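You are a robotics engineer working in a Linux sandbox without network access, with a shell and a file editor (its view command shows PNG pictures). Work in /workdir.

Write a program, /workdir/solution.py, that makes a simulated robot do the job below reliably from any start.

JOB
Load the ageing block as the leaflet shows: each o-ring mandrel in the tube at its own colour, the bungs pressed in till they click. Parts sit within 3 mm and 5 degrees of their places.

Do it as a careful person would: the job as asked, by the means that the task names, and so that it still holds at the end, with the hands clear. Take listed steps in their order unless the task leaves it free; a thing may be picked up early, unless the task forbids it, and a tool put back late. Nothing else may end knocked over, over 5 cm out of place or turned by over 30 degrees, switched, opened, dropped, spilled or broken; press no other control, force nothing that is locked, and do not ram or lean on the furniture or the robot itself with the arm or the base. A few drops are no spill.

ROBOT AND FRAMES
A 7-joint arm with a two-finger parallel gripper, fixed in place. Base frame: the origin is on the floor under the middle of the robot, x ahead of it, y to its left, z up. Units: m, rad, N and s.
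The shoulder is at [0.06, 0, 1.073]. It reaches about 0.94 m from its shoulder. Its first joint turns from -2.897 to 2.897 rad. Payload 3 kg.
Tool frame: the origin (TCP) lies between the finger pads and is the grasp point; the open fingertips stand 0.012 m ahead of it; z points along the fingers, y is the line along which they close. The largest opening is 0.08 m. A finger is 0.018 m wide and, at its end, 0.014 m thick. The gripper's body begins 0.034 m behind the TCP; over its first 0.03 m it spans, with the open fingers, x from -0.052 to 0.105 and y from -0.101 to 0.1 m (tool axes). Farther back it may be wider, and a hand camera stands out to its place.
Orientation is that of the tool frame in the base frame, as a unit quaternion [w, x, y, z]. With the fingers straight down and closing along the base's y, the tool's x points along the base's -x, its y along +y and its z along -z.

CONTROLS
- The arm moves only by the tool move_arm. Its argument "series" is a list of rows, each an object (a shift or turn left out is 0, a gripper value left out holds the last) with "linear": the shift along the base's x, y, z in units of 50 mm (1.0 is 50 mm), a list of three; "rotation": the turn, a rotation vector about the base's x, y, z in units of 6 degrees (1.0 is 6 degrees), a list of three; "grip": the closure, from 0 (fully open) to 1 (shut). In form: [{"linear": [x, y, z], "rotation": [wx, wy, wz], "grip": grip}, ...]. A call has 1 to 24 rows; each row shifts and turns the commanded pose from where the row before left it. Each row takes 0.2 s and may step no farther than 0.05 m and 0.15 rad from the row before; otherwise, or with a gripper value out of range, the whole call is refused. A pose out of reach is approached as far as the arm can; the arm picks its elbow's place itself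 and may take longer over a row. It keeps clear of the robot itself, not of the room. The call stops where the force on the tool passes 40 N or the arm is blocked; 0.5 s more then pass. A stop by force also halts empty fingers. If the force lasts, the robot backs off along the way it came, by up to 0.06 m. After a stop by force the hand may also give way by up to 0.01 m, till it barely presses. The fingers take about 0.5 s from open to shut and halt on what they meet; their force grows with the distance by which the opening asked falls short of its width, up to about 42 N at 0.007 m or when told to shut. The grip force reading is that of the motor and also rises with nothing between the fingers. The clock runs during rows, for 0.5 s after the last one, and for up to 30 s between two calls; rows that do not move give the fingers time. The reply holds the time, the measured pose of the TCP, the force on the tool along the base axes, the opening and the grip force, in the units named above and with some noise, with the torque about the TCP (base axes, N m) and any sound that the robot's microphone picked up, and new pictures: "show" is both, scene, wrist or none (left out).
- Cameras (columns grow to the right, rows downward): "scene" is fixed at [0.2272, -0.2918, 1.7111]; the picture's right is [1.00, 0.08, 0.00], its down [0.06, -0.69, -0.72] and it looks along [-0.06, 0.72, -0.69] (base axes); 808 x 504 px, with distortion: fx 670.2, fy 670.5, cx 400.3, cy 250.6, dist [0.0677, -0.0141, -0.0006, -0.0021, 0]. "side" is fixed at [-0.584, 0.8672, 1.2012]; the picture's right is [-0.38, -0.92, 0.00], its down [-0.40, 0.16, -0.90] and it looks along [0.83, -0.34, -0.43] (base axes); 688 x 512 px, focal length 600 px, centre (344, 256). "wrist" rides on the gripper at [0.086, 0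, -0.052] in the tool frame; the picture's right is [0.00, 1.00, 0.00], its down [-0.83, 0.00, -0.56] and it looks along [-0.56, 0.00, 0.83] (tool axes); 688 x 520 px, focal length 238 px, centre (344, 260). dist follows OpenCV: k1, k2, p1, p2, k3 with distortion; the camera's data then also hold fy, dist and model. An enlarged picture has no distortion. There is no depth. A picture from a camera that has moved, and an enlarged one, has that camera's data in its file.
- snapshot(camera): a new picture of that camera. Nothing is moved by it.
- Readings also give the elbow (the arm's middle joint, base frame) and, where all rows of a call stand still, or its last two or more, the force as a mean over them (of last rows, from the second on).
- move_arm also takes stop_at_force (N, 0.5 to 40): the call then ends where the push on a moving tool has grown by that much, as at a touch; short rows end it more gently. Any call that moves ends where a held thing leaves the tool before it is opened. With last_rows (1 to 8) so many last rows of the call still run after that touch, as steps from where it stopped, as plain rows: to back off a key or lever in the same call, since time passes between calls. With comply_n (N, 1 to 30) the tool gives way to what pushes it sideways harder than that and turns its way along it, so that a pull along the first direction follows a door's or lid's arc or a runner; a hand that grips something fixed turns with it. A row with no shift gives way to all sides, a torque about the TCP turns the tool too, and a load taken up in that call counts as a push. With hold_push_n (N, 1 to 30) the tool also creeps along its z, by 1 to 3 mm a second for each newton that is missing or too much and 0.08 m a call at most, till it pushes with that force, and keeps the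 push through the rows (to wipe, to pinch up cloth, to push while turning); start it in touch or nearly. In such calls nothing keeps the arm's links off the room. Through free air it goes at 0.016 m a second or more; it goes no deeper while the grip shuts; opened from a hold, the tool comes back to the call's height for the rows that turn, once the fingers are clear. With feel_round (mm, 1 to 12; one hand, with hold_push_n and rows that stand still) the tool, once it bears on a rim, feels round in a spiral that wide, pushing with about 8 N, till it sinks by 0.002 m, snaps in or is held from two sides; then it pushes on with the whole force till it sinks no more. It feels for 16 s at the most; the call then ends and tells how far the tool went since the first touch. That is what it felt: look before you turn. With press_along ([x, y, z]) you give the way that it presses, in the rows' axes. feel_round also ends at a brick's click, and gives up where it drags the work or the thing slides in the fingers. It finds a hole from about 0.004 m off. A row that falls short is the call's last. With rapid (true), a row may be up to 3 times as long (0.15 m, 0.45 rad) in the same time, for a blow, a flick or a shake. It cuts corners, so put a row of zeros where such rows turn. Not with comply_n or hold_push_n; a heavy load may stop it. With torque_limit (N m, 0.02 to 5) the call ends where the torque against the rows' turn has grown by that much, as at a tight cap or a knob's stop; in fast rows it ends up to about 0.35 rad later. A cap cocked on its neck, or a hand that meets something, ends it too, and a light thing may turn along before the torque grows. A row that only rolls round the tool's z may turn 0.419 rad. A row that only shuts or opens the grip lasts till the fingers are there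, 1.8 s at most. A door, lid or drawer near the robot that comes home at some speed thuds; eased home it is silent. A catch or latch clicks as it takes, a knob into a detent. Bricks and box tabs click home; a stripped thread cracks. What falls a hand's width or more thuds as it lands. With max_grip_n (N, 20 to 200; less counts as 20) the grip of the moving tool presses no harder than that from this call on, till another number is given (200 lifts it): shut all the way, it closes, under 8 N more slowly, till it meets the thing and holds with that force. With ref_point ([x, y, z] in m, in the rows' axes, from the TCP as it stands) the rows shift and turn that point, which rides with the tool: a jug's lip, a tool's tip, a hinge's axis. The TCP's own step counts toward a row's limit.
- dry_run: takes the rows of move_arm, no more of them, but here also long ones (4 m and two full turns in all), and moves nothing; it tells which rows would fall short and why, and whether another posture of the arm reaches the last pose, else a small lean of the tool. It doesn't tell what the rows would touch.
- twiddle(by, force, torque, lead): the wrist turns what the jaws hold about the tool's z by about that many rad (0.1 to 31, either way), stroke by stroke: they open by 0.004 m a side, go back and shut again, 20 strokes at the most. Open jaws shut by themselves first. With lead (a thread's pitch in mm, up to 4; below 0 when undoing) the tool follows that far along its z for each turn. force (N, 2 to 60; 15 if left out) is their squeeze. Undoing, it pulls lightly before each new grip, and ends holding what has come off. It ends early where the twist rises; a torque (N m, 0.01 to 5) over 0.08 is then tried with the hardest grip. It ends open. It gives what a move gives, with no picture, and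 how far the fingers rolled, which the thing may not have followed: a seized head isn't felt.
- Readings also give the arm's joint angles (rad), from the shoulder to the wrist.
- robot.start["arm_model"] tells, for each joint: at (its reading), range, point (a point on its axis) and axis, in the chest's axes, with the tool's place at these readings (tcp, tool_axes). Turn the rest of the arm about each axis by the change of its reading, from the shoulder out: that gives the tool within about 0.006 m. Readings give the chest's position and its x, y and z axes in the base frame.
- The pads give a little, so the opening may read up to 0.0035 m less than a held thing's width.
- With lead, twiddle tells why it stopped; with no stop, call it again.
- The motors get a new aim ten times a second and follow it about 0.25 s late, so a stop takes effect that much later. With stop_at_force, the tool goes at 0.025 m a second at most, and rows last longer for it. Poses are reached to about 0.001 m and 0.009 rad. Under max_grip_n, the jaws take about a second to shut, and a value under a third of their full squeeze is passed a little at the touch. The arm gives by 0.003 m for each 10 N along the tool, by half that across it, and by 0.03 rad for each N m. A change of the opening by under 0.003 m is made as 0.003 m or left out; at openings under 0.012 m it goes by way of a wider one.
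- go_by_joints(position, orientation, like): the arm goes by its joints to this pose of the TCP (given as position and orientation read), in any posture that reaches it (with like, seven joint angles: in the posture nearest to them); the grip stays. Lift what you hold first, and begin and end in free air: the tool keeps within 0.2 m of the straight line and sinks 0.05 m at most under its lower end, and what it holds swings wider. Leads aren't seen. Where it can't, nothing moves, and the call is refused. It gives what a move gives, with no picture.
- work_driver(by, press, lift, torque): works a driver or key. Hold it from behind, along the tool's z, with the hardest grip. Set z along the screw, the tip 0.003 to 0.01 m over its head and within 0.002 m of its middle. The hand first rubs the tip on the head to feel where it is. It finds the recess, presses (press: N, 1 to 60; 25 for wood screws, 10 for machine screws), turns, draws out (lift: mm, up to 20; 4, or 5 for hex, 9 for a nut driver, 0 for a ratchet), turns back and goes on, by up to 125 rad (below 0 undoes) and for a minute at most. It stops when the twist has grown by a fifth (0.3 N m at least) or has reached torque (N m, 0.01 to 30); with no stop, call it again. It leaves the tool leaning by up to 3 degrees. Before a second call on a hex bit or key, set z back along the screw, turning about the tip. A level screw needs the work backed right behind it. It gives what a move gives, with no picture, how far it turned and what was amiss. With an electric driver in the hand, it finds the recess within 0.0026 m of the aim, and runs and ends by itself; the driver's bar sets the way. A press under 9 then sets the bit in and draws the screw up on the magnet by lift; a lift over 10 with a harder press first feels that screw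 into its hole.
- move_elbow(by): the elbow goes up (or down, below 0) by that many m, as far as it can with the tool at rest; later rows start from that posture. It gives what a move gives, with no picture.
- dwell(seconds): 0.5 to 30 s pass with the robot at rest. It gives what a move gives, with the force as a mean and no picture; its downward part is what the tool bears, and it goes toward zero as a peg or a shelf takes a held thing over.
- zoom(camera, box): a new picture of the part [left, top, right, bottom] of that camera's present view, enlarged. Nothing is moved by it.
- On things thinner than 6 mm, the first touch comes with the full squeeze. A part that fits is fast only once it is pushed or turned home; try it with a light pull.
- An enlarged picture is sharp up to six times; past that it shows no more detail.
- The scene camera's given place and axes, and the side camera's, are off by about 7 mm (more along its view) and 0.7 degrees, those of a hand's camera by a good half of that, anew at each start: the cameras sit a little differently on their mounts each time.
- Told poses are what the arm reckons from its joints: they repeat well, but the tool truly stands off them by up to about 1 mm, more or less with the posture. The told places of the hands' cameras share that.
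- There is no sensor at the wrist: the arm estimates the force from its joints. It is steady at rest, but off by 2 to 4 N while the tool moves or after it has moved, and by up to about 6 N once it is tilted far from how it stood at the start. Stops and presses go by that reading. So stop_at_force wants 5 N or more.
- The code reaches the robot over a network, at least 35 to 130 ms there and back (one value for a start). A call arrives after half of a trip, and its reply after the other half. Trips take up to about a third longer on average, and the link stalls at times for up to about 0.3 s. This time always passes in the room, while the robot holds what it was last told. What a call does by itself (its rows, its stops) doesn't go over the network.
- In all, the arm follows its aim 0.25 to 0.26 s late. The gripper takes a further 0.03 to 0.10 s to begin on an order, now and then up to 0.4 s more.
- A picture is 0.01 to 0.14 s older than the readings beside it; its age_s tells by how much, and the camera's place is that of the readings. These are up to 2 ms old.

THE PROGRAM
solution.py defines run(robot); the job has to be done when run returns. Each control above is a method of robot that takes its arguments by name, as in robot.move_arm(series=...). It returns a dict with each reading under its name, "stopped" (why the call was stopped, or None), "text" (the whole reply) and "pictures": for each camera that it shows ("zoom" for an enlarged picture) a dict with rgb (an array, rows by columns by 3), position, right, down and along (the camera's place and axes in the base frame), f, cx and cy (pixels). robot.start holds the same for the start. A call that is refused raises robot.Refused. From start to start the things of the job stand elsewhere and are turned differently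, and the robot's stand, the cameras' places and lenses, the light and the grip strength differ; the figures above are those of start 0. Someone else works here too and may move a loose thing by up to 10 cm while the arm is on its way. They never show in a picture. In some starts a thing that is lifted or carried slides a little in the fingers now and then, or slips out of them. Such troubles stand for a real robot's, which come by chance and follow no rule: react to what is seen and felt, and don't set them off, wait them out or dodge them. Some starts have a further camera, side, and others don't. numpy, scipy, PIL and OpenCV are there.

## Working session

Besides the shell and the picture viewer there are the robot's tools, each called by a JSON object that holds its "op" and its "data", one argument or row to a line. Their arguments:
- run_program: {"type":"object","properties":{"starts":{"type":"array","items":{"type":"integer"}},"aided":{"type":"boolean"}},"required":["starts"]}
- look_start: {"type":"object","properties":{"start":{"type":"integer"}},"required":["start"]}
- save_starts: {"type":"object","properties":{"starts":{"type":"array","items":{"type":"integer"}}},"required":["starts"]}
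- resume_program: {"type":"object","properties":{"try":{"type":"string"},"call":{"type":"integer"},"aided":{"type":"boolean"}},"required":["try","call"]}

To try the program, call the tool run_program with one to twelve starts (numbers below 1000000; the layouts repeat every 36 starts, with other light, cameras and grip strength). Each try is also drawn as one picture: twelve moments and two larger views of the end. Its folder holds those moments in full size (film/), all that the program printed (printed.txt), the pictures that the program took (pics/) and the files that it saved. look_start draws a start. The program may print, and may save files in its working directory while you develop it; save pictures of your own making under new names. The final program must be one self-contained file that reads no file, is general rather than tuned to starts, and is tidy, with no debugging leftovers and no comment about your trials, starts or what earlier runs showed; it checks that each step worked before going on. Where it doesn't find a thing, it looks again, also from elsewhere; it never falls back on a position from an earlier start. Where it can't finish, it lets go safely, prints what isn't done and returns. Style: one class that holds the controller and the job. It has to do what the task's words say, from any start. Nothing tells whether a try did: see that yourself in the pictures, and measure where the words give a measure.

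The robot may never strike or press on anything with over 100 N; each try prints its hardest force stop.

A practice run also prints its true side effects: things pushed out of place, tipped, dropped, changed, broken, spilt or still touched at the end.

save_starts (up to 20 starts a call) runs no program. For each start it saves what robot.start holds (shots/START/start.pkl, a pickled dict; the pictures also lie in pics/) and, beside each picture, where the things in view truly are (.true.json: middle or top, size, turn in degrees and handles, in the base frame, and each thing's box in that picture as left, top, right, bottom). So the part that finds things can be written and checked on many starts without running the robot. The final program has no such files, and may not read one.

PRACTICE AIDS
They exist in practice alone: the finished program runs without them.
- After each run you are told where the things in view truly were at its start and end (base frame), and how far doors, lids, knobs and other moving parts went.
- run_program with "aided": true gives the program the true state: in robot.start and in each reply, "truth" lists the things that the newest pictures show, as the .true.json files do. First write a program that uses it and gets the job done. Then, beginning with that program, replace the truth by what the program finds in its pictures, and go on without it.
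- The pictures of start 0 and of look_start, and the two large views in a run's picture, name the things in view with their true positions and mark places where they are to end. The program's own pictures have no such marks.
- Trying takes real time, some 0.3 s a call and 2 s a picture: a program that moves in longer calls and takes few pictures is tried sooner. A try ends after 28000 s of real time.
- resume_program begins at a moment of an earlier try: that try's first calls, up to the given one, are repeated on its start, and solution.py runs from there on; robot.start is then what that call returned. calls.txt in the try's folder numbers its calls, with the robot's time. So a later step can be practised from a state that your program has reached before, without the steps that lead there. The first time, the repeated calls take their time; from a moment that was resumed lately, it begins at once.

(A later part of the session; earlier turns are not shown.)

```bash
cd /workdir && cat src/55_plan.py && sed -n 1,330p src/60_ctrl.py
```

```text
def box_points(box, step, margin=0.0):
    """Points all over a box that is grown by a margin."""
    low, high = box.low - margin, box.high + margin
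    points = lattice(*[np.linspace(a, b, int(np.ceil((b - a) / step)) + 1) for a, b in zip(low, high)])
    return apply(box.pose, points[(np.isclose(points, low) | np.isclose(points, high)).any(1)])


@functools.cache
def hull_points(kind):
    """Points all round a part, in its own frame."""
    length = KINDS[kind].length
    rings = [[[0.0, 0.0, length]]]
    for height in np.linspace(0, length, int(length / (6 * MM)) + 2):
        row = round(height * 1e4) + 10
        radius = section(kind)[max(row - 25, 0): row + 25].any(0).nonzero()[0].max() * 1e-4 + 0.3 * MM
        rings.append(heading(np.arange(12) * 30 * DEG) * radius + UP * height)
    return np.concatenate(rings)


def height_over(box, floor):
    """How far boxes stay over a level."""
    middles = apply(box.pose, (box.low + box.high) / 2)
    return (middles[:, 2] - (box.high - box.low) / 2 @ np.abs(box.pose[2, :3])).min() - floor


def clearance(box, points):
    """How far boxes stay from the points, up to 30 mm; negative with one inside."""
    local = apply(np.linalg.inv(box.pose), points)
    local = local[((local > box.low.min(0) - 0.03) & (local < box.high.max(0) + 0.03)).all(1)][:, None]
    return np.maximum(box.low - local, local - box.high).max(-1).min(initial=0.03)


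def stretch(tool):
    """How far the wrist is from the shoulder."""
    offset = apply(tool, [0, 0, -WRIST_BEHIND]) - SHOULDER
    return np.hypot(offset @ tool[:3, 2], np.linalg.norm(np.cross(offset, tool[:3, 2])) - WRIST_ASIDE)


def wrist_turn(tool):
    """How far the camera is turned from the robot's side, within the range of the last joint."""
    return wrap(yaw_of(tool) - bearing(tool[:3, 3]) - np.mean(WRIST_RANGE)) + np.mean(WRIST_RANGE)


def facing(position, turn=0.0, lean=0.0):
    """The tool's pose at a position, with the camera turned that far from the robot's side."""
    return make_pose(position, tool_axes(bearing(position) + np.pi + turn, lean))


def pose_cost(tool, opening, obstacles, floor):
    """How awkward a pose is for the arm; infinite where it can't be reached or the hand doesn't fit."""
    turn = wrist_turn(tool)
    if not (WRIST_RANGE[0] < turn < WRIST_RANGE[1] and stretch(tool) < WRIST_REACH and tool[2, 2] < -0.45):
        return np.inf
    hand = hand_box(tool, opening)
    room = clearance(hand, obstacles)
    if min(room, height_over(hand, floor)) < 1 * MM:
        return np.inf
    return (6 * ramp(room, 12 * MM, 0) ** 2 + (turn / (150 * DEG)) ** 2 + 8 * (1 + tool[2, 2])
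            + 1.5 * ramp(stretch(tool), WRIST_REACH - 0.04, WRIST_REACH))


def cheapest(options):
    """Those of the options, each beginning with its cost, that can be had at all, cheapest first."""
    return sorted((option for option in options if option[0] < np.inf), key=lambda option: option[0])


def off_floor(tool, floor):
    """The tool's pose, raised as far as needed for the fingertips to clear a level."""
    return raised(tool, max(0.0, 1.5 * MM - height_over(tip_box(tool, 0.0), floor)))


def grasps(part, lean, floor):
    """The tool's poses that have a part between the pads, with the tool leaning so far."""
    model, axis = KINDS[part.kind], part.pose[:3, 2]
    hold = 15 * MM if tilt_of(part.pose) > 135 * DEG else model.hold
    tools = []
    for yaw in yaw_of(part.pose) + np.arange(0, 360, 180 if is_lying(part.pose) else 10) * DEG:
        axes = tool_axes(yaw, lean)
        tips = np.abs(axis @ axes) @ [FINGER_WIDTH / 2, 0, FINGERTIP]
        tools.append(off_floor(make_pose(axis_point(part, hold - FINGERTIP + tips), axes), floor))
    return tools


def line(start, goal, step):
    """Poses along the straight way between two poses that are turned alike, or nearly."""
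    shift, turn = goal[:3, 3] - start[:3, 3], Rotation.from_matrix(goal[:3, :3] @ start[:3, :3].T).as_rotvec()
    count = int(max(np.linalg.norm(shift) / step, np.linalg.norm(turn) / ROW_TURN)) + 1
    return list(shifted(start, start[:3, 3], np.arange(1, count + 1)[:, None] / count * np.r_[shift, turn]))


def arc(start, goal, step):
    """Poses along a way that swings round the robot and keeps the last joint within its range."""
    ends = np.array([[*polar(pose[:3, 3])[::-1], pose[2, 3], wrist_turn(pose)] for pose in (start, goal)])
    leans = [Rotation.from_matrix(facing(pose[:3, 3], wrist_turn(pose))[:3, :3].T @ pose[:3, :3]).as_rotvec()
             for pose in (start, goal)]
    change = ends[1] - ends[0]
    length = np.linalg.norm(change[:3] * [1, ends[:, 0].max(), 1])
    turn = np.hypot(change[1] + change[3], np.linalg.norm(leans[1] - leans[0]))
    poses = []
    for share in np.linspace(0, 1, int(max(length / step, turn / ROW_TURN)) + 2)[1:]:
        radius, angle, height, turn = ends[0] + share * change
        position = SHOULDER * [1, 1, 0] + heading(angle) * radius + UP * height
        poses.append(facing(position, turn) @ make_pose([0, 0, 0], leans[0] + share * (leans[1] - leans[0])))
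    return poses


def rows_along(start, poses):
    """The rows of move_arm that lead through the poses."""
    return [{"linear": ((pose[:3, 3] - last[:3, 3]) / (50 * MM)).tolist(),
             "rotation": (Rotation.from_matrix(pose[:3, :3] @ last[:3, :3].T).as_rotvec() / (6 * DEG)).tolist()}
            for last, pose in zip([start] + poses, poses)]


class BlockLoader:
    """Drives the arm and does the job. A step that goes wrong raises RuntimeError and is tried anew."""

    def __init__(self, robot):
        self.robot = robot
        self.snapped = False
        self.note(robot.start)
        self.camera_axes = make_view(robot.start["pictures"]["wrist"]).axes @ self.tool[:3, :3]
        self.mount = np.zeros(6)
        self.bench, self.bench_colour = USUAL_BENCH_HEIGHT, None
        self.block = self.leaflet = None
        self.holders, self.parts, self.bench_spots = {}, [], None
        self.held = self.grip = self.lost_at = None
        self.leads, self.dead_ends = [], []
        self.clicked = set()

    # Moving

    def note(self, reply):
        """Takes over the readings of a reply."""
        w, x, y, z = reply["orientation"]
        self.tool = make_pose(reply["position"], Rotation.from_quat([x, y, z, w]).as_matrix())
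        self.opening, self.force = reply["grip_width"], np.array(reply["force"])
        self.snapped |= any(sound in str(reply.get("heard")) for sound in ("snap", "click"))
        return reply

    def follow(self, poses, opening=None, from_row=0, **options):
        """Takes the tool through the poses; returns why it was stopped, if it was."""
        rows = rows_along(self.tool, poses)
        if opening is not None:
            rows[from_row]["grip"] = 1 - opening / FULL_OPENING
        for first in range(0, len(rows), 24):
            stopped = self.note(self.robot.move_arm(series=rows[first: first + 24], **options))["stopped"]
            if self.held and ("left the tool" in str(stopped) or self.opening < 0.5 * KINDS[self.held.kind].width):
                kind, self.held, self.lost_at = self.held.kind, None, self.tool[:3, 3]
                raise RuntimeError(f"the {kind} slipped out of the fingers")
            if stopped:
                return stopped
        return None

    def glide(self, poses, opening=None, from_row=0):
        """Moves through free air and comes to rest."""
        stopped = self.follow(poses + poses[-1:] * 2, opening, from_row)
        if stopped:
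            raise RuntimeError(stopped)

    def settle(self, goal):
        """Goes straight to a nearby pose, and corrects what the arm falls short by."""
        for _ in range(3):
            self.glide(line(self.tool, goal, 10 * MM))
            if np.linalg.norm((self.tool - goal)[:2, 3]) < 0.6 * MM:
                break

    def rise(self, height):
        self.glide(line(self.tool, raised(self.tool, height), 12 * MM))

    def lower(self, depth, step):
        """Goes straight down till the tool touches something; returns whether it did."""
        return bool(self.follow(line(self.tool, raised(self.tool, -depth), step), stop_at_force=8))

    def push(self, force):
        """Pushes down till something clicks or the force is reached, easing off any sideways load; then unloads."""
        start, at_rest, sent = self.tool, self.force, np.zeros(3)
        while not self.snapped and self.force[2] < force and sent[2] > -40 * MM:
            shift = ((start - self.tool)[:3, 3] + (self.force - at_rest) * 0.3 * MM) * [1, 1, 0] - UP * 2.5 * MM
            sent += shift
            if self.follow(line(self.tool, make_pose(shift) @ self.tool, 1.5 * MM)):
                return
        self.glide(line(self.tool, make_pose((self.tool - start)[:3, 3] - sent) @ self.tool, 5 * MM))

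    def set_fingers(self, opening):
        self.follow([self.tool], opening)

    def obstacles(self, without=()):
        """Points on everything that is known to stand on the bench."""
        groups = [np.zeros((0, 3))]
        if self.leaflet:
            groups += [box_points(self.leaflet, 15 * MM, 5 * MM), box_points(block_box(self.block), 9 * MM)]
        groups += [box_points(holder, 9 * MM, 1 * MM) for holder in self.holders.values()]
        groups += [apply(part.pose, hull_points(part.kind)) for part in self.parts
                   if not any(part is other for other in without)]
        return np.concatenate(groups)

    def travel(self, goal, opening=None):
        """Goes up, across at the least height at which the way is clear, and down to the goal."""
        obstacles, opening = self.obstacles(), None if self.held else opening

        def is_clear(tool):
            boxes = [hand_box(tool, max(self.opening, opening or 0))]
            boxes += [part_box(self.held.kind, tool @ self.grip)] if self.held else []
            return all(min(clearance(box, obstacles), height_over(box, self.bench)) > 12 * MM for box in boxes)

        for height in max(self.tool[2, 3], goal[2, 3]) + np.arange(0, 0.4, 0.015):
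            start, end = (raised(pose, height - pose[2, 3]) for pose in (self.tool, goal))
            if all(map(is_clear, arc(start, end, 10 * MM))):
                break
        rise = line(self.tool, start, 25 * MM) + [start]
        self.glide(rise + arc(start, end, ROW_SHIFT) + [end] + line(end, goal, 25 * MM), opening, len(rise))

    def can_reach(self, poses):
        """Whether the arm can go to these poses, one after the other."""
        way = []
        for start, goal in zip([self.tool] + poses, poses):
            way += arc(start, goal, 0.15)[::-1][::6][::-1]
        return "every row is in reach" in self.robot.dry_run(series=rows_along(self.tool, way)[:24])["text"]

    # Looking

    def view_of(self, picture):
        view = hand_view(picture, self.tool, self.opening, self.mount)
        if self.held and self.held.kind != "tube":
            view.screens = [part_box(self.held.kind, self.tool @ self.grip)]
        return view

    def look(self):
        return self.view_of(self.robot.snapshot(camera="wrist")["pictures"]["wrist"])

    def zoom(self, middle, radius):
        """An enlarged picture of what lies within a radius of a point."""
        picture = self.robot.start["pictures"]["wrist"]
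        local = self.camera_axes @ (apply(np.linalg.inv(self.tool), middle) - CAMERA_MOUNT - self.mount[:3])
        size = np.array(picture["rgb"].shape[1::-1])
        half = min(picture["f"] * radius / local[2], size[1] / 2)
        pixel = np.clip([picture["cx"], picture["cy"]] + picture["f"] * local[:2] / local[2], half, size - half)
        reply = self.robot.zoom(camera="wrist", box=[int(round(edge)) for edge in (*pixel - half, *pixel + half)])
        return self.view_of(reply["pictures"]["zoom"])

    def look_from(self, angle, radius, height=OVERHEAD, turn=0.0):
        """A view from above, at a bearing and distance from the shoulder."""
        goal = facing(SHOULDER * [1, 1, 0] + heading(angle) * np.clip(radius, 0.34, 0.74) + UP * (self.bench + height), turn)
        if pose_cost(goal, FULL_OPENING, self.obstacles(), self.bench) == np.inf:
            goal = raised(goal, OVERHEAD - height)
        self.travel(goal, FULL_OPENING)
        return self.look()

    def circle(self, point):
        """Takes the camera round a point, close by; yields at each stop."""
        obstacles = self.obstacles()
        for turn in np.array([0, 65, -65]) * DEG:
            goals = [facing(point + UP * height, turn, lean * DEG) for height in (0.11, 0.15, 0.2) for lean in (5, 25)]
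            goal = next((goal for goal in goals if pose_cost(goal, FULL_OPENING, obstacles, self.bench) < np.inf), None)
            if goal is not None:
                self.travel(goal, FULL_OPENING)
                yield

    def find_block(self, use_hints):
        """Looks for the block where the fixed cameras suggest it, then all round the robot."""
        top = self.bench + BLOCK_SIZE[2]
        hints = [spot_block(make_view(picture), top) for picture in self.robot.start["pictures"].values()]
        places = [polar(pose[:3, 3]) for likeness, pose in sorted(hints, key=lambda hint: -hint[0])
                  if use_hints and likeness > 0.5]
        places += [(angle * DEG, 0.55) for angle in (0, 45, 90, -45, -90)]
        for place in places:
            likeness, pose = spot_block(self.look_from(*place), top)
            if likeness > 0.6:
                self.block = pose
                return
        raise RuntimeError("the block is nowhere to be seen")

    def tour(self, swing):
        """Views of the bench from a near and a far arc."""
        angle, radius = polar(self.block[:3, 3])
        near, far = np.clip(radius - 0.2, 0.36, 0.44), radius + 0.03
        side = 1 if bearing(self.tool[:3, 3]) > angle else -1
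        return [self.look_from(angle + side * share * swing, distance)
                for distance, share in ((near, 1), (near, 0), (near, -1), (far, -0.8), (far, 0), (far, 0.8))]

    def calibrate_camera(self):
        """Measures the block from several sides, and with that how the camera sits on the hand."""
        middle, outward = self.block[:3, 3], heading(bearing(self.block[:3, 3]))
        views, poses = [], []
        for turn, lean, back, height in ((0, 0, 30, 170), (70, 0, 50, 150), (0, 25, 80, 150), (-70, 0, 50, 150),
                                         (0, -15, 30, 140)):
            goal = facing(middle - outward * back * MM + UP * height * MM, turn * DEG, lean * DEG)
            if pose_cost(goal, FULL_OPENING, self.obstacles(), self.bench) < np.inf:
                self.travel(goal)
                view = self.zoom(middle, 0.105)
                pose, support = fit_block(view, self.block, 16 * MM, loose=True)
                if support > 0.6:
                    views.append(view)
                    poses.append(pose)
        if len(views) < 3:
            raise RuntimeError("the block can't be measured")
        mount, block = calibrate(views, poses)
        if min(edge_support(view, unhidden(view, block_edges(), block), block[None], 0.25 * MM)[0] for view in views) < 0.6:
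            raise RuntimeError("the views of the block don't agree")
        self.mount, self.block, self.bench = mount, block, block[2, 3] - BLOCK_SIZE[2]

    def loaded(self, kind=None, station=None):
        return [part for part in self.parts if part.station is not None
                and kind in (None, part.kind) and station in (None, part.station)]

    def block_bounds(self):
        """A box round the block with all that is in it."""
        box = block_box(self.block)
        box.high[2] = max([top_of(part)[2] - self.block[2, 3] for part in self.loaded()], default=0.0)
        return box

    def fit_loaded_block(self, view, pose, reach):
        """The block's pose near a given one, from what the parts in it leave to be seen."""
        move = pose @ np.linalg.inv(self.block)
        screens = [part_box(part.kind, move @ part.pose) for part in self.loaded() if part.kind != "tube"]
        view = Record(**{**vars(view), "screens": view.screens + screens})
        return fit_block(view, pose, reach, [station for station in range(4) if not self.loaded("tube", station)])

    def measure_block(self, view):
        """Follows the block, with what is in it, if it has been moved; returns whether the view shows it."""
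        pose, support = self.fit_loaded_block(view, self.block, 4 * MM)
        if support < 0.55:
            likeness, spotted = spot_block(view, self.block[2, 3])
            if likeness > 0.4:
                pose, support = self.fit_loaded_block(view, spotted, 10 * MM)
        if support < 0.55:
            return False
        for part in self.loaded():
            part.pose = pose @ np.linalg.inv(self.block) @ part.pose
        self.block = pose
        return True

    def read_bench(self, views):
        """Finds the leaflet, the holders and the standing parts in the views; notes leads to the other parts."""
        views = sorted(views, key=lambda view: np.linalg.norm(view.eye - self.block[:3, 3]))
        further = (self.look() for _ in self.circle(self.block[:3, 3] + UP * 0.06))
        if not any(map(self.measure_block, itertools.chain(views, further))):
            raise RuntimeError("the block is no longer to be seen")
        self.leaflet = spot_leaflet(views, self.bench_colour, self.block)
        chart = make_chart(views, self.bench_colour, self.block[:3, 3], 0.6, self.bench, [self.block_bounds(), self.leaflet])
        self.parts, found = self.loaded(), {}
        for name in HOLDER_WIDTHS:
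            holder = spot_holder(chart, name, found.values()) or self.holders.get(name)
            if holder:
                found[name] = holder
        self.holders = found
        standing = [part for sort in self.missing() for part in self.spot_upright(chart, *sort)]
        self.adopt(part for part in standing if part.score > SURE[part.kind].afar and not self.is_dead_end(middle_of(part)))
        fallen = [part for sort in self.missing() for part in spot_fallen(chart, *sort, self.is_free)]
        self.leads = sorted(standing + fallen, key=lambda part: -part.score / SURE[part.kind].close)

    def search(self):
        """Looks closely at the best leads, then where a part was lost and on top of things, till none is missing."""
        leads = (np.array([*middle_of(lead)[:2], self.bench]) for lead in self.leads
                 if (lead.kind, lead.colour) in self.missing() and self.is_free(middle_of(lead))
                 and not self.is_dead_end(middle_of(lead)))
        lost = [] if self.lost_at is None else [np.array([*self.lost_at[:2], self.bench])]
        tops = [apply(box.pose, UP * HOLDER_HEIGHT) for box in self.holders.values()]
        tops += list(apply(self.block, lattice([-60 * MM, 60 * MM], [0], [0])))
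        for place in itertools.chain(itertools.islice(leads, 2), lost, itertools.islice(leads, 2), tops):
            if not self.missing():
                break
            self.dead_ends = [other for other in self.dead_ends if np.linalg.norm(other - place) > 50 * MM]
            if not self.inspect(place):
                self.dead_ends.append(place)

    def is_dead_end(self, point):
        return any(np.linalg.norm((point - other)[:2]) < 25 * MM for other in self.dead_ends)

    def inspect(self, point):
        """Looks from close by for missing parts that rest near a point, on its level; returns whether it found one."""
        views = [self.zoom(point + UP * 20 * MM, 80 * MM) for _ in self.circle(point)]
        screens = [self.leaflet] + [self.block_bounds()] * bool(point[2] < self.block[2, 3] - 1 * MM)
        chart, count = make_chart(views, self.bench_colour, point, 0.1, point[2], screens), len(self.parts)
        for sort in self.missing() if views else []:
            parts = self.spot_upright(chart, *sort) + spot_fallen(chart, *sort, self.is_free)
            parts = sorted((part for part in parts if self.is_free(middle_of(part))), key=lambda part: -part.score)[:6]
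            for part in parts:
                fits = [fit_resting(view, part, 3 * MM, self.floor_of(part)) for view in views]
                part.pose, part.score = best_fit(fits)[0], np.median([support for _, support in fits])
            self.adopt(part for part in parts if part.score > SURE[part.kind].close)
        return len(self.parts) > count

    def missing(self):
        """The sorts, each a kind and a colour, of which not all parts are known."""
        known = [(part.kind, part.colour) for part in self.parts + [self.held] * bool(self.held)]
        sorts = [(kind, colour) for kind in KINDS for colour in (STATIONS if kind == "mandrel" else [None])]
        return [sort for sort in sorts if known.count(sort) < (1 if sort[1] else 4)]

    def spot_upright(self, chart, kind, colour):
        """The upright parts of a sort that a chart's views suggest. A pipe stands nowhere but in the stand."""
        if kind != "pipe":
            parts = spot_standing(chart, kind, colour)
            for part in filter(self.floor_of, parts):
                part.pose[2, 3] = self.bench + RACK_FLOOR
            return parts
        feet = lattice(*[[-PIPE_PITCH / 2, PIPE_PITCH / 2]] * 2, [5 * MM])
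        return [confirm_part(chart.views, make_part(kind, make_pose(foot)), 4.5 * MM, self.bench + HOLDER_HEIGHT)
                for foot in (apply(self.holders["stand"].pose, feet) if "stand" in self.holders else [])]

    def is_free(self, point):
        """Whether a point is within reach, and no known part, the block or the leaflet is there."""
        return (stretch(facing(point)) < WRIST_REACH + 0.17
                and min(box_distance(box, point) for box in (block_box(self.block), self.leaflet)) > 3 * MM
                and all(box_distance(part_box(part.kind, part.pose), point).min() > 3 * MM for part in self.parts))

    def adopt(self, candidates):
        """Adds the best of the candidates to the known parts, as long as such parts are missing."""
        for part in sorted(candidates, key=lambda part: -part.score):
            if (part.kind, part.colour) in self.missing() and self.is_free(middle_of(part)):
                self.parts.append(part)

    def forget(self, part):
        self.parts = [other for other in self.parts if other is not part]

    def floor_of(self, part):
        """The height up to which a part is hidden in its holder; zero outside one."""
        holder = self.holders.get({"tube": "rack", "pipe": "stand"}.get(part.kind))
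        inside = holder and tilt_of(part.pose) < 10 * DEG and box_distance(holder, part.pose[:3, 3] + UP * 5 * MM) < 1 * MM
        return self.bench + HOLDER_HEIGHT if inside else 0.0

    def get_bearings(self, attempt):
        """Finds the block, calibrates the camera on it and maps the bench."""
        self.find_block(use_hints=attempt < 2)
        views = self.tour((30 + 8 * attempt) * DEG)
        self.bench_colour = bench_colour(views, self.block)
        self.leaflet = spot_leaflet(views, self.bench_colour, self.block)
        self.calibrate_camera()
        for view in views:
            aim_view(view, self.mount)
        self.read_bench(views)
        feet = np.array([[*pose[:2, 3], self.bench] for pose in [self.block] + [part.pose for part in self.parts]])
        self.bench_spots = (feet[:, None] + feet).reshape(-1, 3) / 2
        self.search()

    def check_bench(self, view):
        """Raises where the view shows bare bench in the place of a known thing."""
        bare = shade_map(view, self.bench_colour, "bench") * open_pixels(view, [self.block_bounds(), self.leaflet])

        def is_gone(points):
            return np.linalg.norm(points[0] - view.eye) < 0.4 and sample(bare, project(view, points)).mean() > 0.6

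        for name, box in self.holders.items():
```

```bash
cd /workdir && sed -n 331,900p src/60_ctrl.py; cat src/90_run.py
```

```text
            if is_gone(apply(box.pose, lattice(*[[-0.01, 0.01]] * 2, [HOLDER_HEIGHT]))):
                del self.holders[name]
                raise RuntimeError(f"the {name} isn't where it was")
        for part in self.parts:
            if part.station is None and part.kind != "pipe" and is_gone(apply(part.pose, KINDS[part.kind].body[:, None] * UP)):
                raise RuntimeError(f"a {part.kind} isn't where it was")

    def measure(self, part, reach):
        """Measures a part from close by."""
        view = self.zoom(middle_of(part), KINDS[part.kind].length / 2 + 20 * MM)
        if part.station is None:
            pose, support = fit_resting(view, part, reach, self.floor_of(part), 0.7 * MM)
        else:
            pose, support = fit_seated(view, part, self.block, 0.9 * MM)
        if support < SURE[part.kind].close:
            self.lost_at = middle_of(part)
            self.dead_ends.append(self.lost_at)
            raise RuntimeError(f"the {part.kind} isn't where it was")
        part.pose = pose

    def is_seated(self, kind, station):
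        """Looks from where the hand is whether a part is in its place, and if so takes it as loaded.

        A bung counts as soon as it stands in the tube's mouth.
        """
        model, proud = KINDS[kind], 6 * MM * (kind == "bung" and station not in self.clicked)
        part = make_part(kind, make_pose(self.seat(kind, station) + UP * proud), STATIONS[station] if kind == "mandrel" else None)
        view = self.zoom(top_of(part) - UP * 20 * MM, 45 * MM)
        pose, support = fit_seated(view, part, self.block, 2 * MM + proud)
        offset = (pose - part.pose)[:3, 3]
        if support < SURE[kind].seated or np.hypot(*offset[:2]) > 6 * MM or abs(offset[2]) > 3 * MM + proud:
            return False
        part.pose = make_pose([*apply(pose, UP * model.length)[:2], (pose if proud else part.pose)[2, 3]])
        part.station = station
        self.parts.append(part)
        return True

    # Planning

    def seat(self, kind, station):
        """Where a part's foot belongs."""
        return apply(self.block, [STATION_X[station], HOLE_Y, KINDS[kind].seat])

    def release_pose(self, kind, station, grip, yaw):
        """The tool's pose when it lets go: at the seat, or as near as the fingers may come to the tube."""
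        tool = make_pose(self.seat(kind, station), UP * yaw) @ np.linalg.inv(grip)
        if kind == "mandrel":
            rim = self.block[2, 3] + KINDS[kind].entry
            tool = raised(tool, 2.5 * MM - height_over(tip_box(tool, KINDS[kind].width), rim))
        return tool

    def placings(self, kind, station, grip):
        """The tool's poses for setting a part in, with their costs, cheapest first. A bung wants room to twist."""
        obstacles = self.obstacles(self.loaded(station=station))
        tools = [self.release_pose(kind, station, grip, yaw) for yaw in np.arange(0, 360, 10) * DEG]
        costs = np.array([pose_cost(tool, KINDS[kind].width + RELEASE_GAP, obstacles, self.bench)
                          + (tool[:3, 1] @ self.block[:3, 1]) ** 4 for tool in tools])
        if kind == "bung":
            room = sum(np.cumprod([np.roll(costs, side * step) < np.inf for step in range(1, 10)], axis=0).sum(0)
                       for side in (-1, 1))
            costs += np.maximum(10 - room, 0)
        return cheapest(zip(costs, tools))

    def parkings(self, kind, grip, obstacles):
        """The tool's poses for putting a part down on open bench, best of all upright, and its poses after that."""
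        model, options, spots = KINDS[kind], [], self.bench_spots
        low = obstacles[obstacles[:, 2] < self.bench + 0.1]
        room = np.array([np.linalg.norm((low - spot)[:, :2], axis=1).min() - abs(polar(spot)[1] - 0.48) / 4 for spot in spots])
        for _ in range(3):
            spot = spots[room.argmax()]
            room[np.linalg.norm(spots - spot, axis=1) < 50 * MM] = -1
            for tilt, side, yaw in itertools.product((*model.rights, 90, 105), (-1, 1), np.arange(0, 360, 20) * DEG):
                pose = rest_pose(kind, spot, side * tilt * DEG, yaw)
                tool = pose @ np.linalg.inv(grip)
                fall = max(0.0, 3 * MM - height_over(hand_box(tool, model.width), self.bench))
                if fall > (4 if tilt < 90 else 15) * MM or clearance(part_box(kind, pose), obstacles) < 10 * MM:
                    continue
                cost = pose_cost(raised(tool, fall), model.width + GRASP_GAP, obstacles, self.bench) + tilt / 10 + fall * 200
                rest = rest_pose(kind, spot, side * model.falls[0] * DEG * (tilt >= 90), yaw)
                if tilt >= 90 and cost < np.inf:
                    cost += 5 + min(pose_cost(regrasp, model.width + GRASP_GAP, obstacles, self.bench) for regrasp
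                                    in grasps(make_part(kind, rest), -45 * DEG, self.bench) if regrasp[:3, 2] @ rest[:3, 2] < 0)
                options.append((cost, raised(tool, fall), rest))
        return cheapest(options)

    def choose_grasp(self, kind, station):
        """The part to take next for a station, and the tool's pose in that part's frame.

        A fallen part that can't go straight to the station is taken so that it can be put down better.
        """
        colour = STATIONS[station] if kind == "mandrel" else None
        candidates = [part for part in self.parts if (part.kind, part.colour, part.station) == (kind, colour, None)]
        if not candidates:
            raise RuntimeError(f"no {kind} is to be seen")
        for direct in (True, False):
            options = []
            for lean in LEANS:
                if options and min(option[0] for option in options) < 16 * (1 - np.cos(lean)):
                    break
                options += self.grasp_options(candidates, lean, station if direct else None)
            options = cheapest(options)
            for _, part, tool, release in options[:3] + options[3:60:4]:
                if self.can_reach([raised(tool, 0.05), tool, raised(release, 0.08), release]):
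                    return part, np.linalg.inv(part.pose) @ tool
        raise RuntimeError(f"no {kind} can be reached")

    def grasp_options(self, candidates, lean, station):
        """Grasps with this lean that lead to the station or, without one, to the bench: cost, part, grasp, release."""
        options, ends = [], {}
        for part in candidates:
            obstacles, itself = self.obstacles([part]), apply(part.pose, hull_points(part.kind))
            for tool in grasps(part, lean, self.bench):
                cost = pose_cost(tool, KINDS[part.kind].width + GRASP_GAP, obstacles, self.bench)
                if cost == np.inf or clearance(hand_box(tool, FULL_OPENING), itself) < 3 * MM:
                    continue
                grip = between_pads(np.linalg.inv(tool) @ part.pose)
                key = tuple(grip.round(2).flat)
                if key not in ends:
                    ends[key] = (self.parkings(part.kind, grip, obstacles) if station is None
                                 else self.placings(part.kind, station, grip))
                options += [(cost + end[0], part, tool, end[1]) for end in ends[key][:1]]
        return options

    # Handling

    def pick(self, part, hold):
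        """Takes a part with the tool at the pose `hold` in the part's frame."""
        model = KINDS[part.kind]

        def grasp():
            return off_floor(part.pose @ hold, self.bench)

        above = 28 * MM - height_over(tip_box(grasp(), model.width), apply(part.pose, hull_points(part.kind))[:, 2].max())
        self.travel(raised(grasp(), above), model.width + GRASP_GAP)
        self.check_bench(self.look())
        self.measure(part, 8 * MM)
        self.glide(line(self.tool, raised(grasp(), above - 20 * MM), 10 * MM))
        if self.lower(self.tool[2, 3] - grasp()[2, 3], 5 * MM):
            raise RuntimeError(f"the fingers met something on the way to the {part.kind}")
        self.settle(grasp())
        self.measure(part, 3 * MM)
        if np.linalg.norm((self.tool - grasp())[:2, 3]) > 1.2 * MM:
            self.settle(grasp())
        grip = np.linalg.inv(self.tool) @ part.pose
        self.set_fingers(0.0)
        if not 0.65 * model.width < self.opening < 2 * model.radius + 2 * MM:
            self.set_fingers(model.width + GRASP_GAP)
            raise RuntimeError(f"the fingers didn't close on the {part.kind}")
        self.forget(part)
        self.held, self.grip, self.snapped, part.station = part, between_pads(grip), False, None

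    def put_down(self):
        """Puts the held part back where it stood or, if it was picked up lying, down on open bench."""
        part, model = self.held, KINDS[self.held.kind]
        for _ in range(3):
            back = [(part.pose @ np.linalg.inv(self.grip), part.pose)]
            others = [option[1:] for option in self.parkings(part.kind, self.grip, self.obstacles())[:20]]
            options = back + others if tilt_of(part.pose) < 5 * DEG else others + back
            release, rest = next((option for option in options if self.can_reach([raised(option[0], 0.05), option[0]])), back[0])
            pose = release @ self.grip
            self.travel(raised(release, 40 * MM))
            self.sight(self.tool[:3, 3])
            if np.abs(release @ self.grip - pose)[:3, 2].max() < 8 * DEG:
                break
        release = pose @ np.linalg.inv(self.grip)
        release = raised(release, max(0.0, 2 * MM - height_over(hand_box(release, model.width), self.bench)))
        self.settle(raised(release, 25 * MM))
        self.lower(25 * MM, 2.5 * MM)
        self.held, part.pose = None, rest
        self.set_fingers(model.width + GRASP_GAP)
        self.parts.append(part)
        self.rise(model.length + 30 * MM)

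    def fetch(self, kind, station):
        """Gets a part into the fingers so that it can be set into the station."""
        for _ in range(4):
            self.pick(*self.choose_grasp(kind, station))
            if self.placings(kind, station, self.grip):
                return
            self.put_down()
        raise RuntimeError(f"the {kind} can't be held so that it goes in")

    def sight(self, point):
        """Measures how the part sits in the fingers, in a picture that also shows a point; returns that view."""
        ends = np.vstack([apply(self.tool @ self.grip, [[0, 0, 0], UP * KINDS[self.held.kind].length]), point])
        middle = (ends.min(0) + ends.max(0)) / 2
        view = self.zoom(middle, np.linalg.norm(ends - middle, axis=1).max() + 20 * MM)
        screens, view.screens = view.screens, []
        self.grip = follow_grip(view, self.held, self.grip)
        view.screens = [part_box(self.held.kind, self.tool @ self.grip) for _ in screens]
        return view

    def find_entry(self, station):
        """The middle of the opening that the held part goes into, or None where that isn't in its place."""
        kind = self.held.kind
        entry = self.seat(kind, station) + UP * (KINDS[kind].entry - KINDS[kind].seat)
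        view = self.sight(entry)
        if kind == "tube":
            pose, support = self.fit_loaded_block(view, self.block, 3 * MM)
            found, sure = apply(pose, [STATION_X[station], HOLE_Y, 0]), 0.5
        else:
            under = self.loaded("bung" if kind == "pipe" else "tube", station)[0]
            pose, support = fit_seated(view, under, self.block)
            found, sure = apply(pose, UP * KINDS[under.kind].length), SURE[under.kind].seated
        return found if support > sure and np.linalg.norm((found - entry)[:2]) < 4.5 * MM else None

    def approach(self, station):
        """Carries the held part over its station; returns the middle of the opening that it goes into."""
        kind, model = self.held.kind, KINDS[self.held.kind]
        for attempt in range(4):
            placings = self.placings(kind, station, self.grip)
            release = next((tool for _, tool in placings[3 * attempt // 2:] or placings if self.can_reach([tool])), None)
            if release is None:
                raise RuntimeError(f"there is no room for the hand at the {STATIONS[station]} station")
            planned = (release @ self.grip)[:3, 3]
            self.travel(raised(release, self.block[2, 3] + model.entry + 28 * MM - planned[2]))
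            self.measure_block(self.look())
            if np.linalg.norm(self.seat(kind, station) - planned) < 5 * MM:
                entry = self.find_entry(station)
                if entry is not None and tilt_of(release @ self.grip) < 8 * DEG:
                    return entry
        raise RuntimeError(f"the {STATIONS[station]} station isn't where it was")

    def over_seat(self, station):
        """Where the held part's foot is, from its seat."""
        return (self.tool @ self.grip)[:3, 3] - self.seat(self.held.kind, station)

    def is_in(self, station):
        """Whether the held part's foot has passed the opening that it goes into."""
        model, offset = KINDS[self.held.kind], self.over_seat(station)
        return np.hypot(*offset[:2]) < 8 * MM and offset[2] < model.entry - model.seat - 1.8 * MM

    def insert(self, station):
        """Lowers the held part into its station, trying a little aside where it catches on the rim."""
        kind, entry = self.held.kind, self.approach(station)
        for nudge in NUDGES:
            self.glide(line(self.tool, plumb(self.tool, self.grip, entry + UP * 7 * MM), 10 * MM))
            self.sight(entry)
            yaw = yaw_of(self.tool @ self.grip)
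            self.settle(plumb(self.tool, self.grip, entry + UP * 5 * MM + apply(make_pose([0, 0, 0], UP * yaw), [*nudge, 0])))
            release = self.release_pose(kind, station, self.grip, yaw)[2, 3]
            self.lower(self.tool[2, 3] - release + {"mandrel": 0.0, "bung": -TWIST_HEIGHT}.get(kind, 3 * MM), 2.5 * MM)
            if kind == "bung" and not self.is_in(station):
                self.push(8)
            if self.is_in(station) if kind == "bung" else self.tool[2, 3] - release < 3 * MM:
                return
            self.rise(max(entry[2] + 7 * MM - (self.tool @ self.grip)[2, 3], 5 * MM))
        raise RuntimeError(f"the {kind} won't go in")

    def press(self, station):
        """Twists the held bung to and fro in the tube, ever farther, and pushes it till it clicks."""
        if self.over_seat(station)[2] > TWIST_HEIGHT + 2 * MM or self.force[2] > 5:
            self.push(28)
        start, obstacles = raised(self.tool, -self.over_seat(station)[2]), self.obstacles(self.loaded(station=station))

        def twisted(angle):
            return shifted(start, (start @ self.grip)[:3, 3], turn_about(UP, angle)[None])[0]

        def room(side):
            fits = [pose_cost(twisted(side * angle), self.opening + RELEASE_GAP, obstacles, self.bench) < np.inf
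                    for angle in np.arange(5, 150, 5) * DEG]
            return np.cumprod(fits).sum() * 5 * DEG

        rooms = {side: room(side) for side in (-1, 1)}
        side, angle = max(rooms, key=rooms.get), 0.0
        for reach, force in ((80, 30), (80, 34), (150, 36), (150, 36)):
            if self.snapped:
                break
            goal = side * min(reach * DEG, rooms[side])
            while abs(goal) > 10 * DEG and not self.can_reach([twisted(goal)]):
                goal *= 0.7
            turns = np.linspace(angle, goal, int(abs(goal - angle) / ROW_TURN) + 2)
            self.glide([raised(twisted(turn), TWIST_HEIGHT) for turn in turns])
            side, angle = -side, goal
            self.push(force)

    def regrip(self, station):
        """Takes hold of a bung that stands in its tube."""
        part, obstacles = self.loaded("bung", station)[0], self.obstacles(self.loaded(station=station))
        options = cheapest((pose_cost(tool, KINDS["bung"].width + GRASP_GAP, obstacles, self.bench), tool)
                           for lean in LEANS[:5] for tool in grasps(part, lean, self.bench))
        tool = next((tool for _, tool in options[:20] if self.can_reach([tool])), None)
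        if tool is None:
            raise RuntimeError("the bung can't be reached")
        self.pick(part, np.linalg.inv(part.pose) @ tool)

    def let_go(self, station):
        """Opens the fingers, draws them off and checks that the part sits in its place."""
        kind, self.held = self.held.kind, None
        if kind == "bung" and self.snapped:
            self.clicked.add(station)
        self.set_fingers(KINDS[kind].width + RELEASE_GAP)
        top = self.block[2, 3] + max(KINDS[kind].entry, KINDS[kind].seat + KINDS[kind].length)
        self.rise(top + 45 * MM - self.tool[2, 3])
        if not self.is_seated(kind, station):
            raise RuntimeError(f"the {kind} isn't seen in its place")

    # The job

    def is_done(self, kind, station):
        return bool(self.loaded(kind, station)) and (kind != "bung" or station in self.clicked)

    def recover(self, kind, station, attempt):
        """After a setback: looks into the station and maps the bench anew, every other time with an empty hand."""
        if self.held and (self.is_in(station) or attempt % 2 == 0):
            self.free_hand(attempt, station)
        if not self.held:
            for part in self.loaded(kind, station):
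                self.forget(part)
            for _ in self.circle(self.seat("bung", station)):
                self.measure_block(self.look())
                if self.is_seated(kind, station):
                    return
        views = self.tour((24 + 12 * (attempt % 3)) * DEG)
        if self.lost_at is not None:
            angle, radius = polar(self.lost_at)
            views += [self.look_from(angle + aside / radius, radius + ahead, 0.21)
                      for aside, ahead in ((0.08, 0.03), (0.0, -0.08), (-0.08, 0.03))]
        self.read_bench(views)
        self.search()

    def load(self, attempt, kind, station):
        """Sets one part into a station."""
        if attempt:
            self.recover(kind, station, attempt)
        if self.is_done(kind, station):
            return
        if self.loaded(kind, station):
            self.regrip(station)
        elif not self.held:
            self.fetch(kind, station)
        if not self.is_in(station):
            self.insert(station)
        if kind == "bung":
            self.press(station)
        self.let_go(station)
        if not self.is_done(kind, station):
            raise RuntimeError("the bung didn't click")

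    def free_hand(self, attempt, station):
        if self.held and self.is_in(station):
            self.let_go(station)
        elif self.held:
            self.put_down()

    def withdraw(self, attempt):
        self.look_from(bearing(self.tool[:3, 3]), 0.45 - 0.05 * attempt)

    def persist(self, tries, step, *arguments):
        """Tries a step, which is told the attempt's number, till it works; returns whether it did."""
        for attempt in range(tries):
            try:
                step(attempt, *arguments)
                return True
            except (RuntimeError, self.robot.Refused) as trouble:
                print(f"Setback: {trouble}.")
        return False

    def do_job(self):
        """Works through the leaflet's steps; a station whose step can't be done is left as it is from then on."""
        undone = {}
        if self.persist(4, self.get_bearings):
            for kind, station in itertools.product(KINDS, range(4)):
                if station not in undone and (self.held or not self.persist(7, self.load, kind, station)):
                    undone[station] = kind
                    self.persist(3, self.free_hand, station)
        else:
            undone = dict.fromkeys(range(4), "tube")
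        self.persist(3, self.withdraw)
        for station, kind in undone.items():
            print(f"Not done: the {STATIONS[station]} station, from its {kind} on.")
def run(robot):
    BlockLoader(robot).do_job()
```

```bash
cd /workdir; cat mk.sh; cat dev/wrap.py dev/x_drop.py dev/lib.py dev/show.py dev/ed.py dev/mkresume.py; ls runs | tail -20
```

```text
#!/bin/bash
cd /workdir
if [ "$1" = final ]; then cat src/*.py > solution.py; else cat $(ls src/*.py | grep -v 90_run) dev/wrap.py $@ > solution.py; fi
python3 -m pyflakes solution.py 2>/dev/null; python3 -c "import ast;ast.parse(open('solution.py').read())"; wc -l solution.py


import pickle, time, traceback
np.set_printoptions(precision=1, suppress=True, linewidth=200)
LOG = []
LINES = []
MUTE = []
DROP = {}
def say(*a):
    LINES.append(" ".join(str(x) for x in a))

class Proxy:
    def __init__(s, robot):
        s._r = robot; s.start = robot.start; s.Refused = robot.Refused; s.n = 0; s.texts = []; s.truth = robot.start.get("truth"); s.t = 0; s.fmax = 0
    def __getattr__(s, name):
        f = getattr(s._r, name)
        def g(**k):
            r = f(**k); s.n += 1
            if r.get("truth"): s.truth = r["truth"]
            s.t = r.get("t", s.t); s.fmax = max(s.fmax, r.get("force", [0, 0, 0])[2])
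            s.texts.append(f"#{s.n} {name} { {a: (len(b) if a == 'series' else b) for a, b in k.items()} } " + " | ".join(f"{a}={r[a]}" for a in r if a not in ("text", "pictures", "truth", "chest position", "chest axes", "elbow", "moment", "orientation") and r[a] is not None and not a.startswith("joints allow")))
            if name == "dry_run": s.texts.append(r["text"])
            if r.get("heard"): say("   heard", r["heard"], "call", s.n)
            if r.get("stopped") and "as much as was asked" not in r["stopped"]: say("   STOP", s.n, r["stopped"][:150])
            return r
        return g

def _wrapfit(name):
    f = globals()[name]
    def g(view, *a, **k):
        import copy
        a0 = copy.deepcopy(a)
        pose, sup = f(view, *a, **k)
        if MUTE: return pose, sup
        LOG.append((name, view.call, view.tool, view.opening, view.mount, None, a0, k, pose, sup))
        if name == "fit_held":
            G = np.linalg.inv(view.tool) @ pose; L = [0, 0, KINDS[a[0].kind].length]
            say(f"   held#{view.call} {sup:.2f} dfoot", (G - a[1])[:3, 3] * 1e3, "dtop", (apply(G, L) - apply(a[1], L)) * 1e3)
        elif name == "fit_resting":
            L = [0, 0, KINDS[a[0].kind].length]
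            say(f"   {a[0].kind}#{view.call} {sup:.2f} dfoot", (pose - a0[0].pose)[:3, 3] * 1e3, "dtop", (apply(pose, L) - apply(a0[0].pose, L)) * 1e3)
        else:
            say(f"   block#{view.call} {sup:.2f} d", (pose - a0[0])[:3, 3] * 1e3)
        return pose, sup
    globals()[name] = g
for _n in ("fit_held", "fit_resting", "fit_block"): _wrapfit(_n)

class Probe(BlockLoader):
    def tag(s, v):
        v.call = s.robot.n; v.mount = s.mount; LOG.append(("view", v.call, v.tool, v.opening)); return v
    def look(s): return s.tag(super().look())
    def zoom(s, *a): return s.tag(super().zoom(*a))
    def read_bench(s, views):
        LOG.append(("read_bench", [v.call for v in views], pickle.loads(pickle.dumps({k: v for k, v in vars(s).items() if k != "robot"})), s.robot.truth))
        super().read_bench(views)
        say("bench", list(s.holders), " ".join(f"{(p.colour or p.kind)[:3]}{'' if p.pose[2,2]>.9 else '~'}:{p.score:.2f}" for p in s.parts if p.station is None), "call", s.robot.n)
        for p in [p for p in s.leads if (p.kind, p.colour) in s.missing() and s.is_free(middle_of(p))][:4]: say("   lead", p.kind, round(p.score, 2), middle_of(p) * 1e3, "tilt", round(tilt_of(p.pose) / DEG), "yaw", round(yaw_of(p.pose) / DEG))
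    def choose_grasp(s, kind, station):
        t = time.time(); part, hold = super().choose_grasp(kind, station); tool = part.pose @ hold
        say(f"{kind} {station} tilt {round(tilt_of(part.pose) / DEG)} call {s.robot.n} t {s.robot.t}: at", (part.pose[:3, 3] * 1e3).round(), "turn", round(wrist_turn(tool) / DEG), "lean", round(np.arcsin(-tool[2, 0]) / DEG), "plan s", round(time.time() - t, 1))
        return part, hold
    def load(s, attempt, kind, station):
        LOG.append(("state", s.robot.n, pickle.loads(pickle.dumps({k: v for k, v in vars(s).items() if k != "robot"})), kind, station, attempt))
        s.now = (kind, station)
        super().load(attempt, kind, station)
    def approach(s, station):
        s.dropping = DROP.pop(s.now, None)
        return super().approach(station)
    def glide(s, poses, opening=None, from_row=0):
        if getattr(s, "dropping", None) is not None and s.held:
            k, s.dropping = min(max(2, int(len(poses) * s.dropping)), 23), None
            w = KINDS[s.held.kind].width; kind = s.held.kind; s.held = None
            s.follow(poses[:k + 1], w + 8 * MM, k - 1)
            s.lost_at = s.tool[:3, 3]; say("DROPPED at", s.lost_at * 1e3)
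            raise RuntimeError(f"the {kind} was dropped for the test")
        super().glide(poses, opening, from_row)
    def inspect(s, point):
        n = s.robot.n; t = time.time(); st = pickle.loads(pickle.dumps({k: v for k, v in vars(s).items() if k != "robot"}))
        say("inspect", point * 1e3, "missing", s.missing()); MUTE.append(1)
        try: r = super().inspect(point)
        finally: MUTE.pop()
        LOG.append(("inspect", [l[1] for l in LOG if l[0] == "view" and l[1] > n], st, point, s.robot.truth))
        say("   ->", r, "calls", n, s.robot.n, "s", round(time.time() - t))
        return r
    def adopt(s, candidates):
        n = len(s.parts); super().adopt(candidates)
        if MUTE:
            for p in s.parts[n:]: say("   found", p.kind, p.colour, round(p.score, 2), middle_of(p) * 1e3, "tilt", round(tilt_of(p.pose) / DEG), "yaw", round(yaw_of(p.pose) / DEG))
    def insert(s, station):
        r = super().insert(station)
        kind = s.held.kind
        say("   in: turn", round(wrist_turn(s.tool) / DEG), "foot-seat", ((s.tool @ s.grip)[:3, 3] - s.seat(kind, station)) * 1e3, "w", s.opening)
        return r
    def put_down(s):
        say("put down call", s.robot.n); super().put_down(); p = s.parts[-1]; say("   rest", p.pose[:3, 3] * 1e3, "tilt", round(tilt_of(p.pose) / DEG))
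    def is_seated(s, kind, station):
        r = super().is_seated(kind, station)
        if not r: say("   not seated", kind, station)
        return r
    def push(s, step):
        super().push(step)
        say("   pushed", step, "foot z", round(((s.tool @ s.grip)[2, 3] - s.seat("bung", 0)[2]) * 1e3, 1), "turn", round(wrist_turn(s.tool) / DEG), "snapped", s.snapped, "Fmax", s.robot.fmax); s.robot.fmax = 0

def print(*a):
    say("!!", *a); NOTES.append(f"[{PROXY.n}] " + " ".join(str(x) for x in a))
NOTES = []
STATE = None
EXPERIMENT = lambda job: job.do_job()

def run(robot):
    global PROXY
    import builtins
    PROXY = Proxy(robot); t = time.time()
    if STATE:
        import base64, zlib
        PROXY.start = {**robot.move_arm(series=[{}]), "pictures": robot.snapshot(camera="wrist")["pictures"]}
    job = Probe(PROXY)
    if STATE:
        vars(job).update({k: v for k, v in pickle.loads(zlib.decompress(base64.b64decode(STATE))).items() if k not in ("tool", "opening", "force")})
        job.get_bearings = lambda attempt: None
    try:
        EXPERIMENT(job)
    except Exception:
        NOTES.append(traceback.format_exc()[-900:])
    open("detail.txt", "w").write("\n".join(LINES + NOTES)); open("texts.txt", "w").write("\n".join(PROXY.texts))
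    pickle.dump(LOG, open("log.pkl", "wb"))
    builtins.print("\n".join(NOTES[-12:])); builtins.print("loaded", len(job.loaded()), "clicked", len(job.clicked), "calls", PROXY.n, "real", round(time.time() - t))


def EXPERIMENT(job):
    rng = np.random.default_rng(int(abs(job.robot.start["pictures"]["scene"]["position"][0]) * 1e6))
    for kind in KINDS:
        DROP[(kind, int(rng.integers(4)))] = rng.uniform(0.2, 0.55)
    say(DROP)
    job.do_job()
import glob,sys,pickle
sys.path.insert(0,'/workdir'); sys.path.insert(0,'/workdir/dev')
for _f in sorted(glob.glob('/workdir/src/*.py')): exec(compile(open(_f).read(),_f,'exec'))
from mont import mont
from lay import truth
np.set_printoptions(precision=3,suppress=True,linewidth=160)
def lview(l,mount=np.zeros(6),opening=.08):
    return hand_view(l[3],make_pose(l[1],l[2]),opening,mount)
def rgb_of(view): return np.clip(np.exp(view.log)-12+.5,0,255).astype(np.uint8)
def draw(img,view,pts,col=(255,0,255),r=1):
    for u in project(view,np.asarray(pts).reshape(-1,3)):
        if np.abs(u).max()<5000: cv2.circle(img,(int(round(u[0]*16)),int(round(u[1]*16))),int(r*16),col,-1,cv2.LINE_AA,4)
    return img
SETS=[37,2,3,4,5,6,7,11,12,13]
def load(s): return pickle.load(open(f'/workdir/runs/008_start{s}/log.pkl','rb'))
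def kind_of(t): return {'ageing tube':'tube','o-ring mandrel':'mandrel','vent pipe':'pipe','bored bung':'bung'}.get(t['name'])
def truth_parts(T):
    out=[];k=0
    for t in T:
        if not kind_of(t): continue
        p=make_part(kind_of(t),make_pose([*t['centre'][:2],t['foot_top_z'][0]]))
        if p.kind=='mandrel': p.colour=STATIONS[k]; k+=1
        out.append(p)
    return out
def overlay(view,part,pose,**k):
    img=rgb_of(view); e=visible_edges(view,part,pose,**k); P=apply(pose,e.points); t=e.tint.any(1)
    draw(img,view,P[t],(255,0,255),1.3); draw(img,view,P[~t],(255,255,0),1.3); return img
import json,os,re
def picfile(run,call):
    d=f'/workdir/runs/{run}'
    calls=[int(l.split()[0][1:]) for l in open(d+'/texts.txt') if re.match(r'#\d+ (snapshot|zoom)',l)]
    files=[f for f in sorted(glob.glob(d+'/pics/*.png'),key=lambda f:int(os.path.basename(f).split('_')[0])) if not os.path.basename(f).startswith('000')]
    return files[len(files)-len(calls):][calls.index(call)]
def runlog(run): return pickle.load(open(f'/workdir/runs/{run}/log.pkl','rb'))
def runview(run,call,log=None):
    log=log or runlog(run); f=picfile(run,call)
    v=[l for l in log if l[0]=='view' and l[1]==call][0]
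    mounts=[l[4] for l in log if l[0].startswith('fit_') and l[4].any()]
    pic=json.load(open(f[:-3]+'json')); pic['rgb']=cv2.imread(f)[:,:,::-1]
    view=hand_view(pic,v[2],v[3],mounts[-1] if mounts else np.zeros(6)); view.call=call
    return view
def mkjob(state):
    job=BlockLoader.__new__(BlockLoader); vars(job).update(pickle.loads(pickle.dumps(state))); job.can_reach=lambda poses: True
    return job
from lib import *
# show.py cols width run:call ...
mont([picfile(a.split(':')[0],int(a.split(':')[1])) for a in sys.argv[3:]],'/tmp/m.png',int(sys.argv[1]),int(sys.argv[2]))
def sub(p,a,b):
    p='/workdir/'+p; s=open(p).read(); assert s.count(a)==1,(p,a,s.count(a)); open(p,'w').write(s.replace(a,b))
def between(p,a,b,new):
    p='/workdir/'+p; s=open(p).read(); assert s.count(a)==1,(p,a,s.count(a)); i=s.index(a); j=s.index(b,i) if b else len(s); open(p,'w').write(s[:i]+new+s[j:])
C='src/60_ctrl.py'
# mkresume.py RUN INDEX [experiment.py]: solution.py that goes on from the INDEXth load of RUN
import sys,pickle,base64,zlib,subprocess
run,index=sys.argv[1],int(sys.argv[2])
st=[l for l in pickle.load(open(f'/workdir/runs/{run}/log.pkl','rb')) if l[0]=='state'][index]
subprocess.run(['/workdir/mk.sh'])
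with open('/workdir/solution.py','a') as f:
    f.write(f"\nSTATE = {base64.b64encode(zlib.compress(pickle.dumps(st[2])))!r}\n")
    if len(sys.argv)>3: f.write(open(sys.argv[3]).read())
print('resume at call',st[1])
012_start0
013_start0
014_start0
015_start0
016_start2
016_start3
016_start37
016_start4
016_start5
016_start6
017_start0
017_start3
017_start4
017_start6
017_start7
017_start8
018_start1
018_start3
018_start6
018_start9
```

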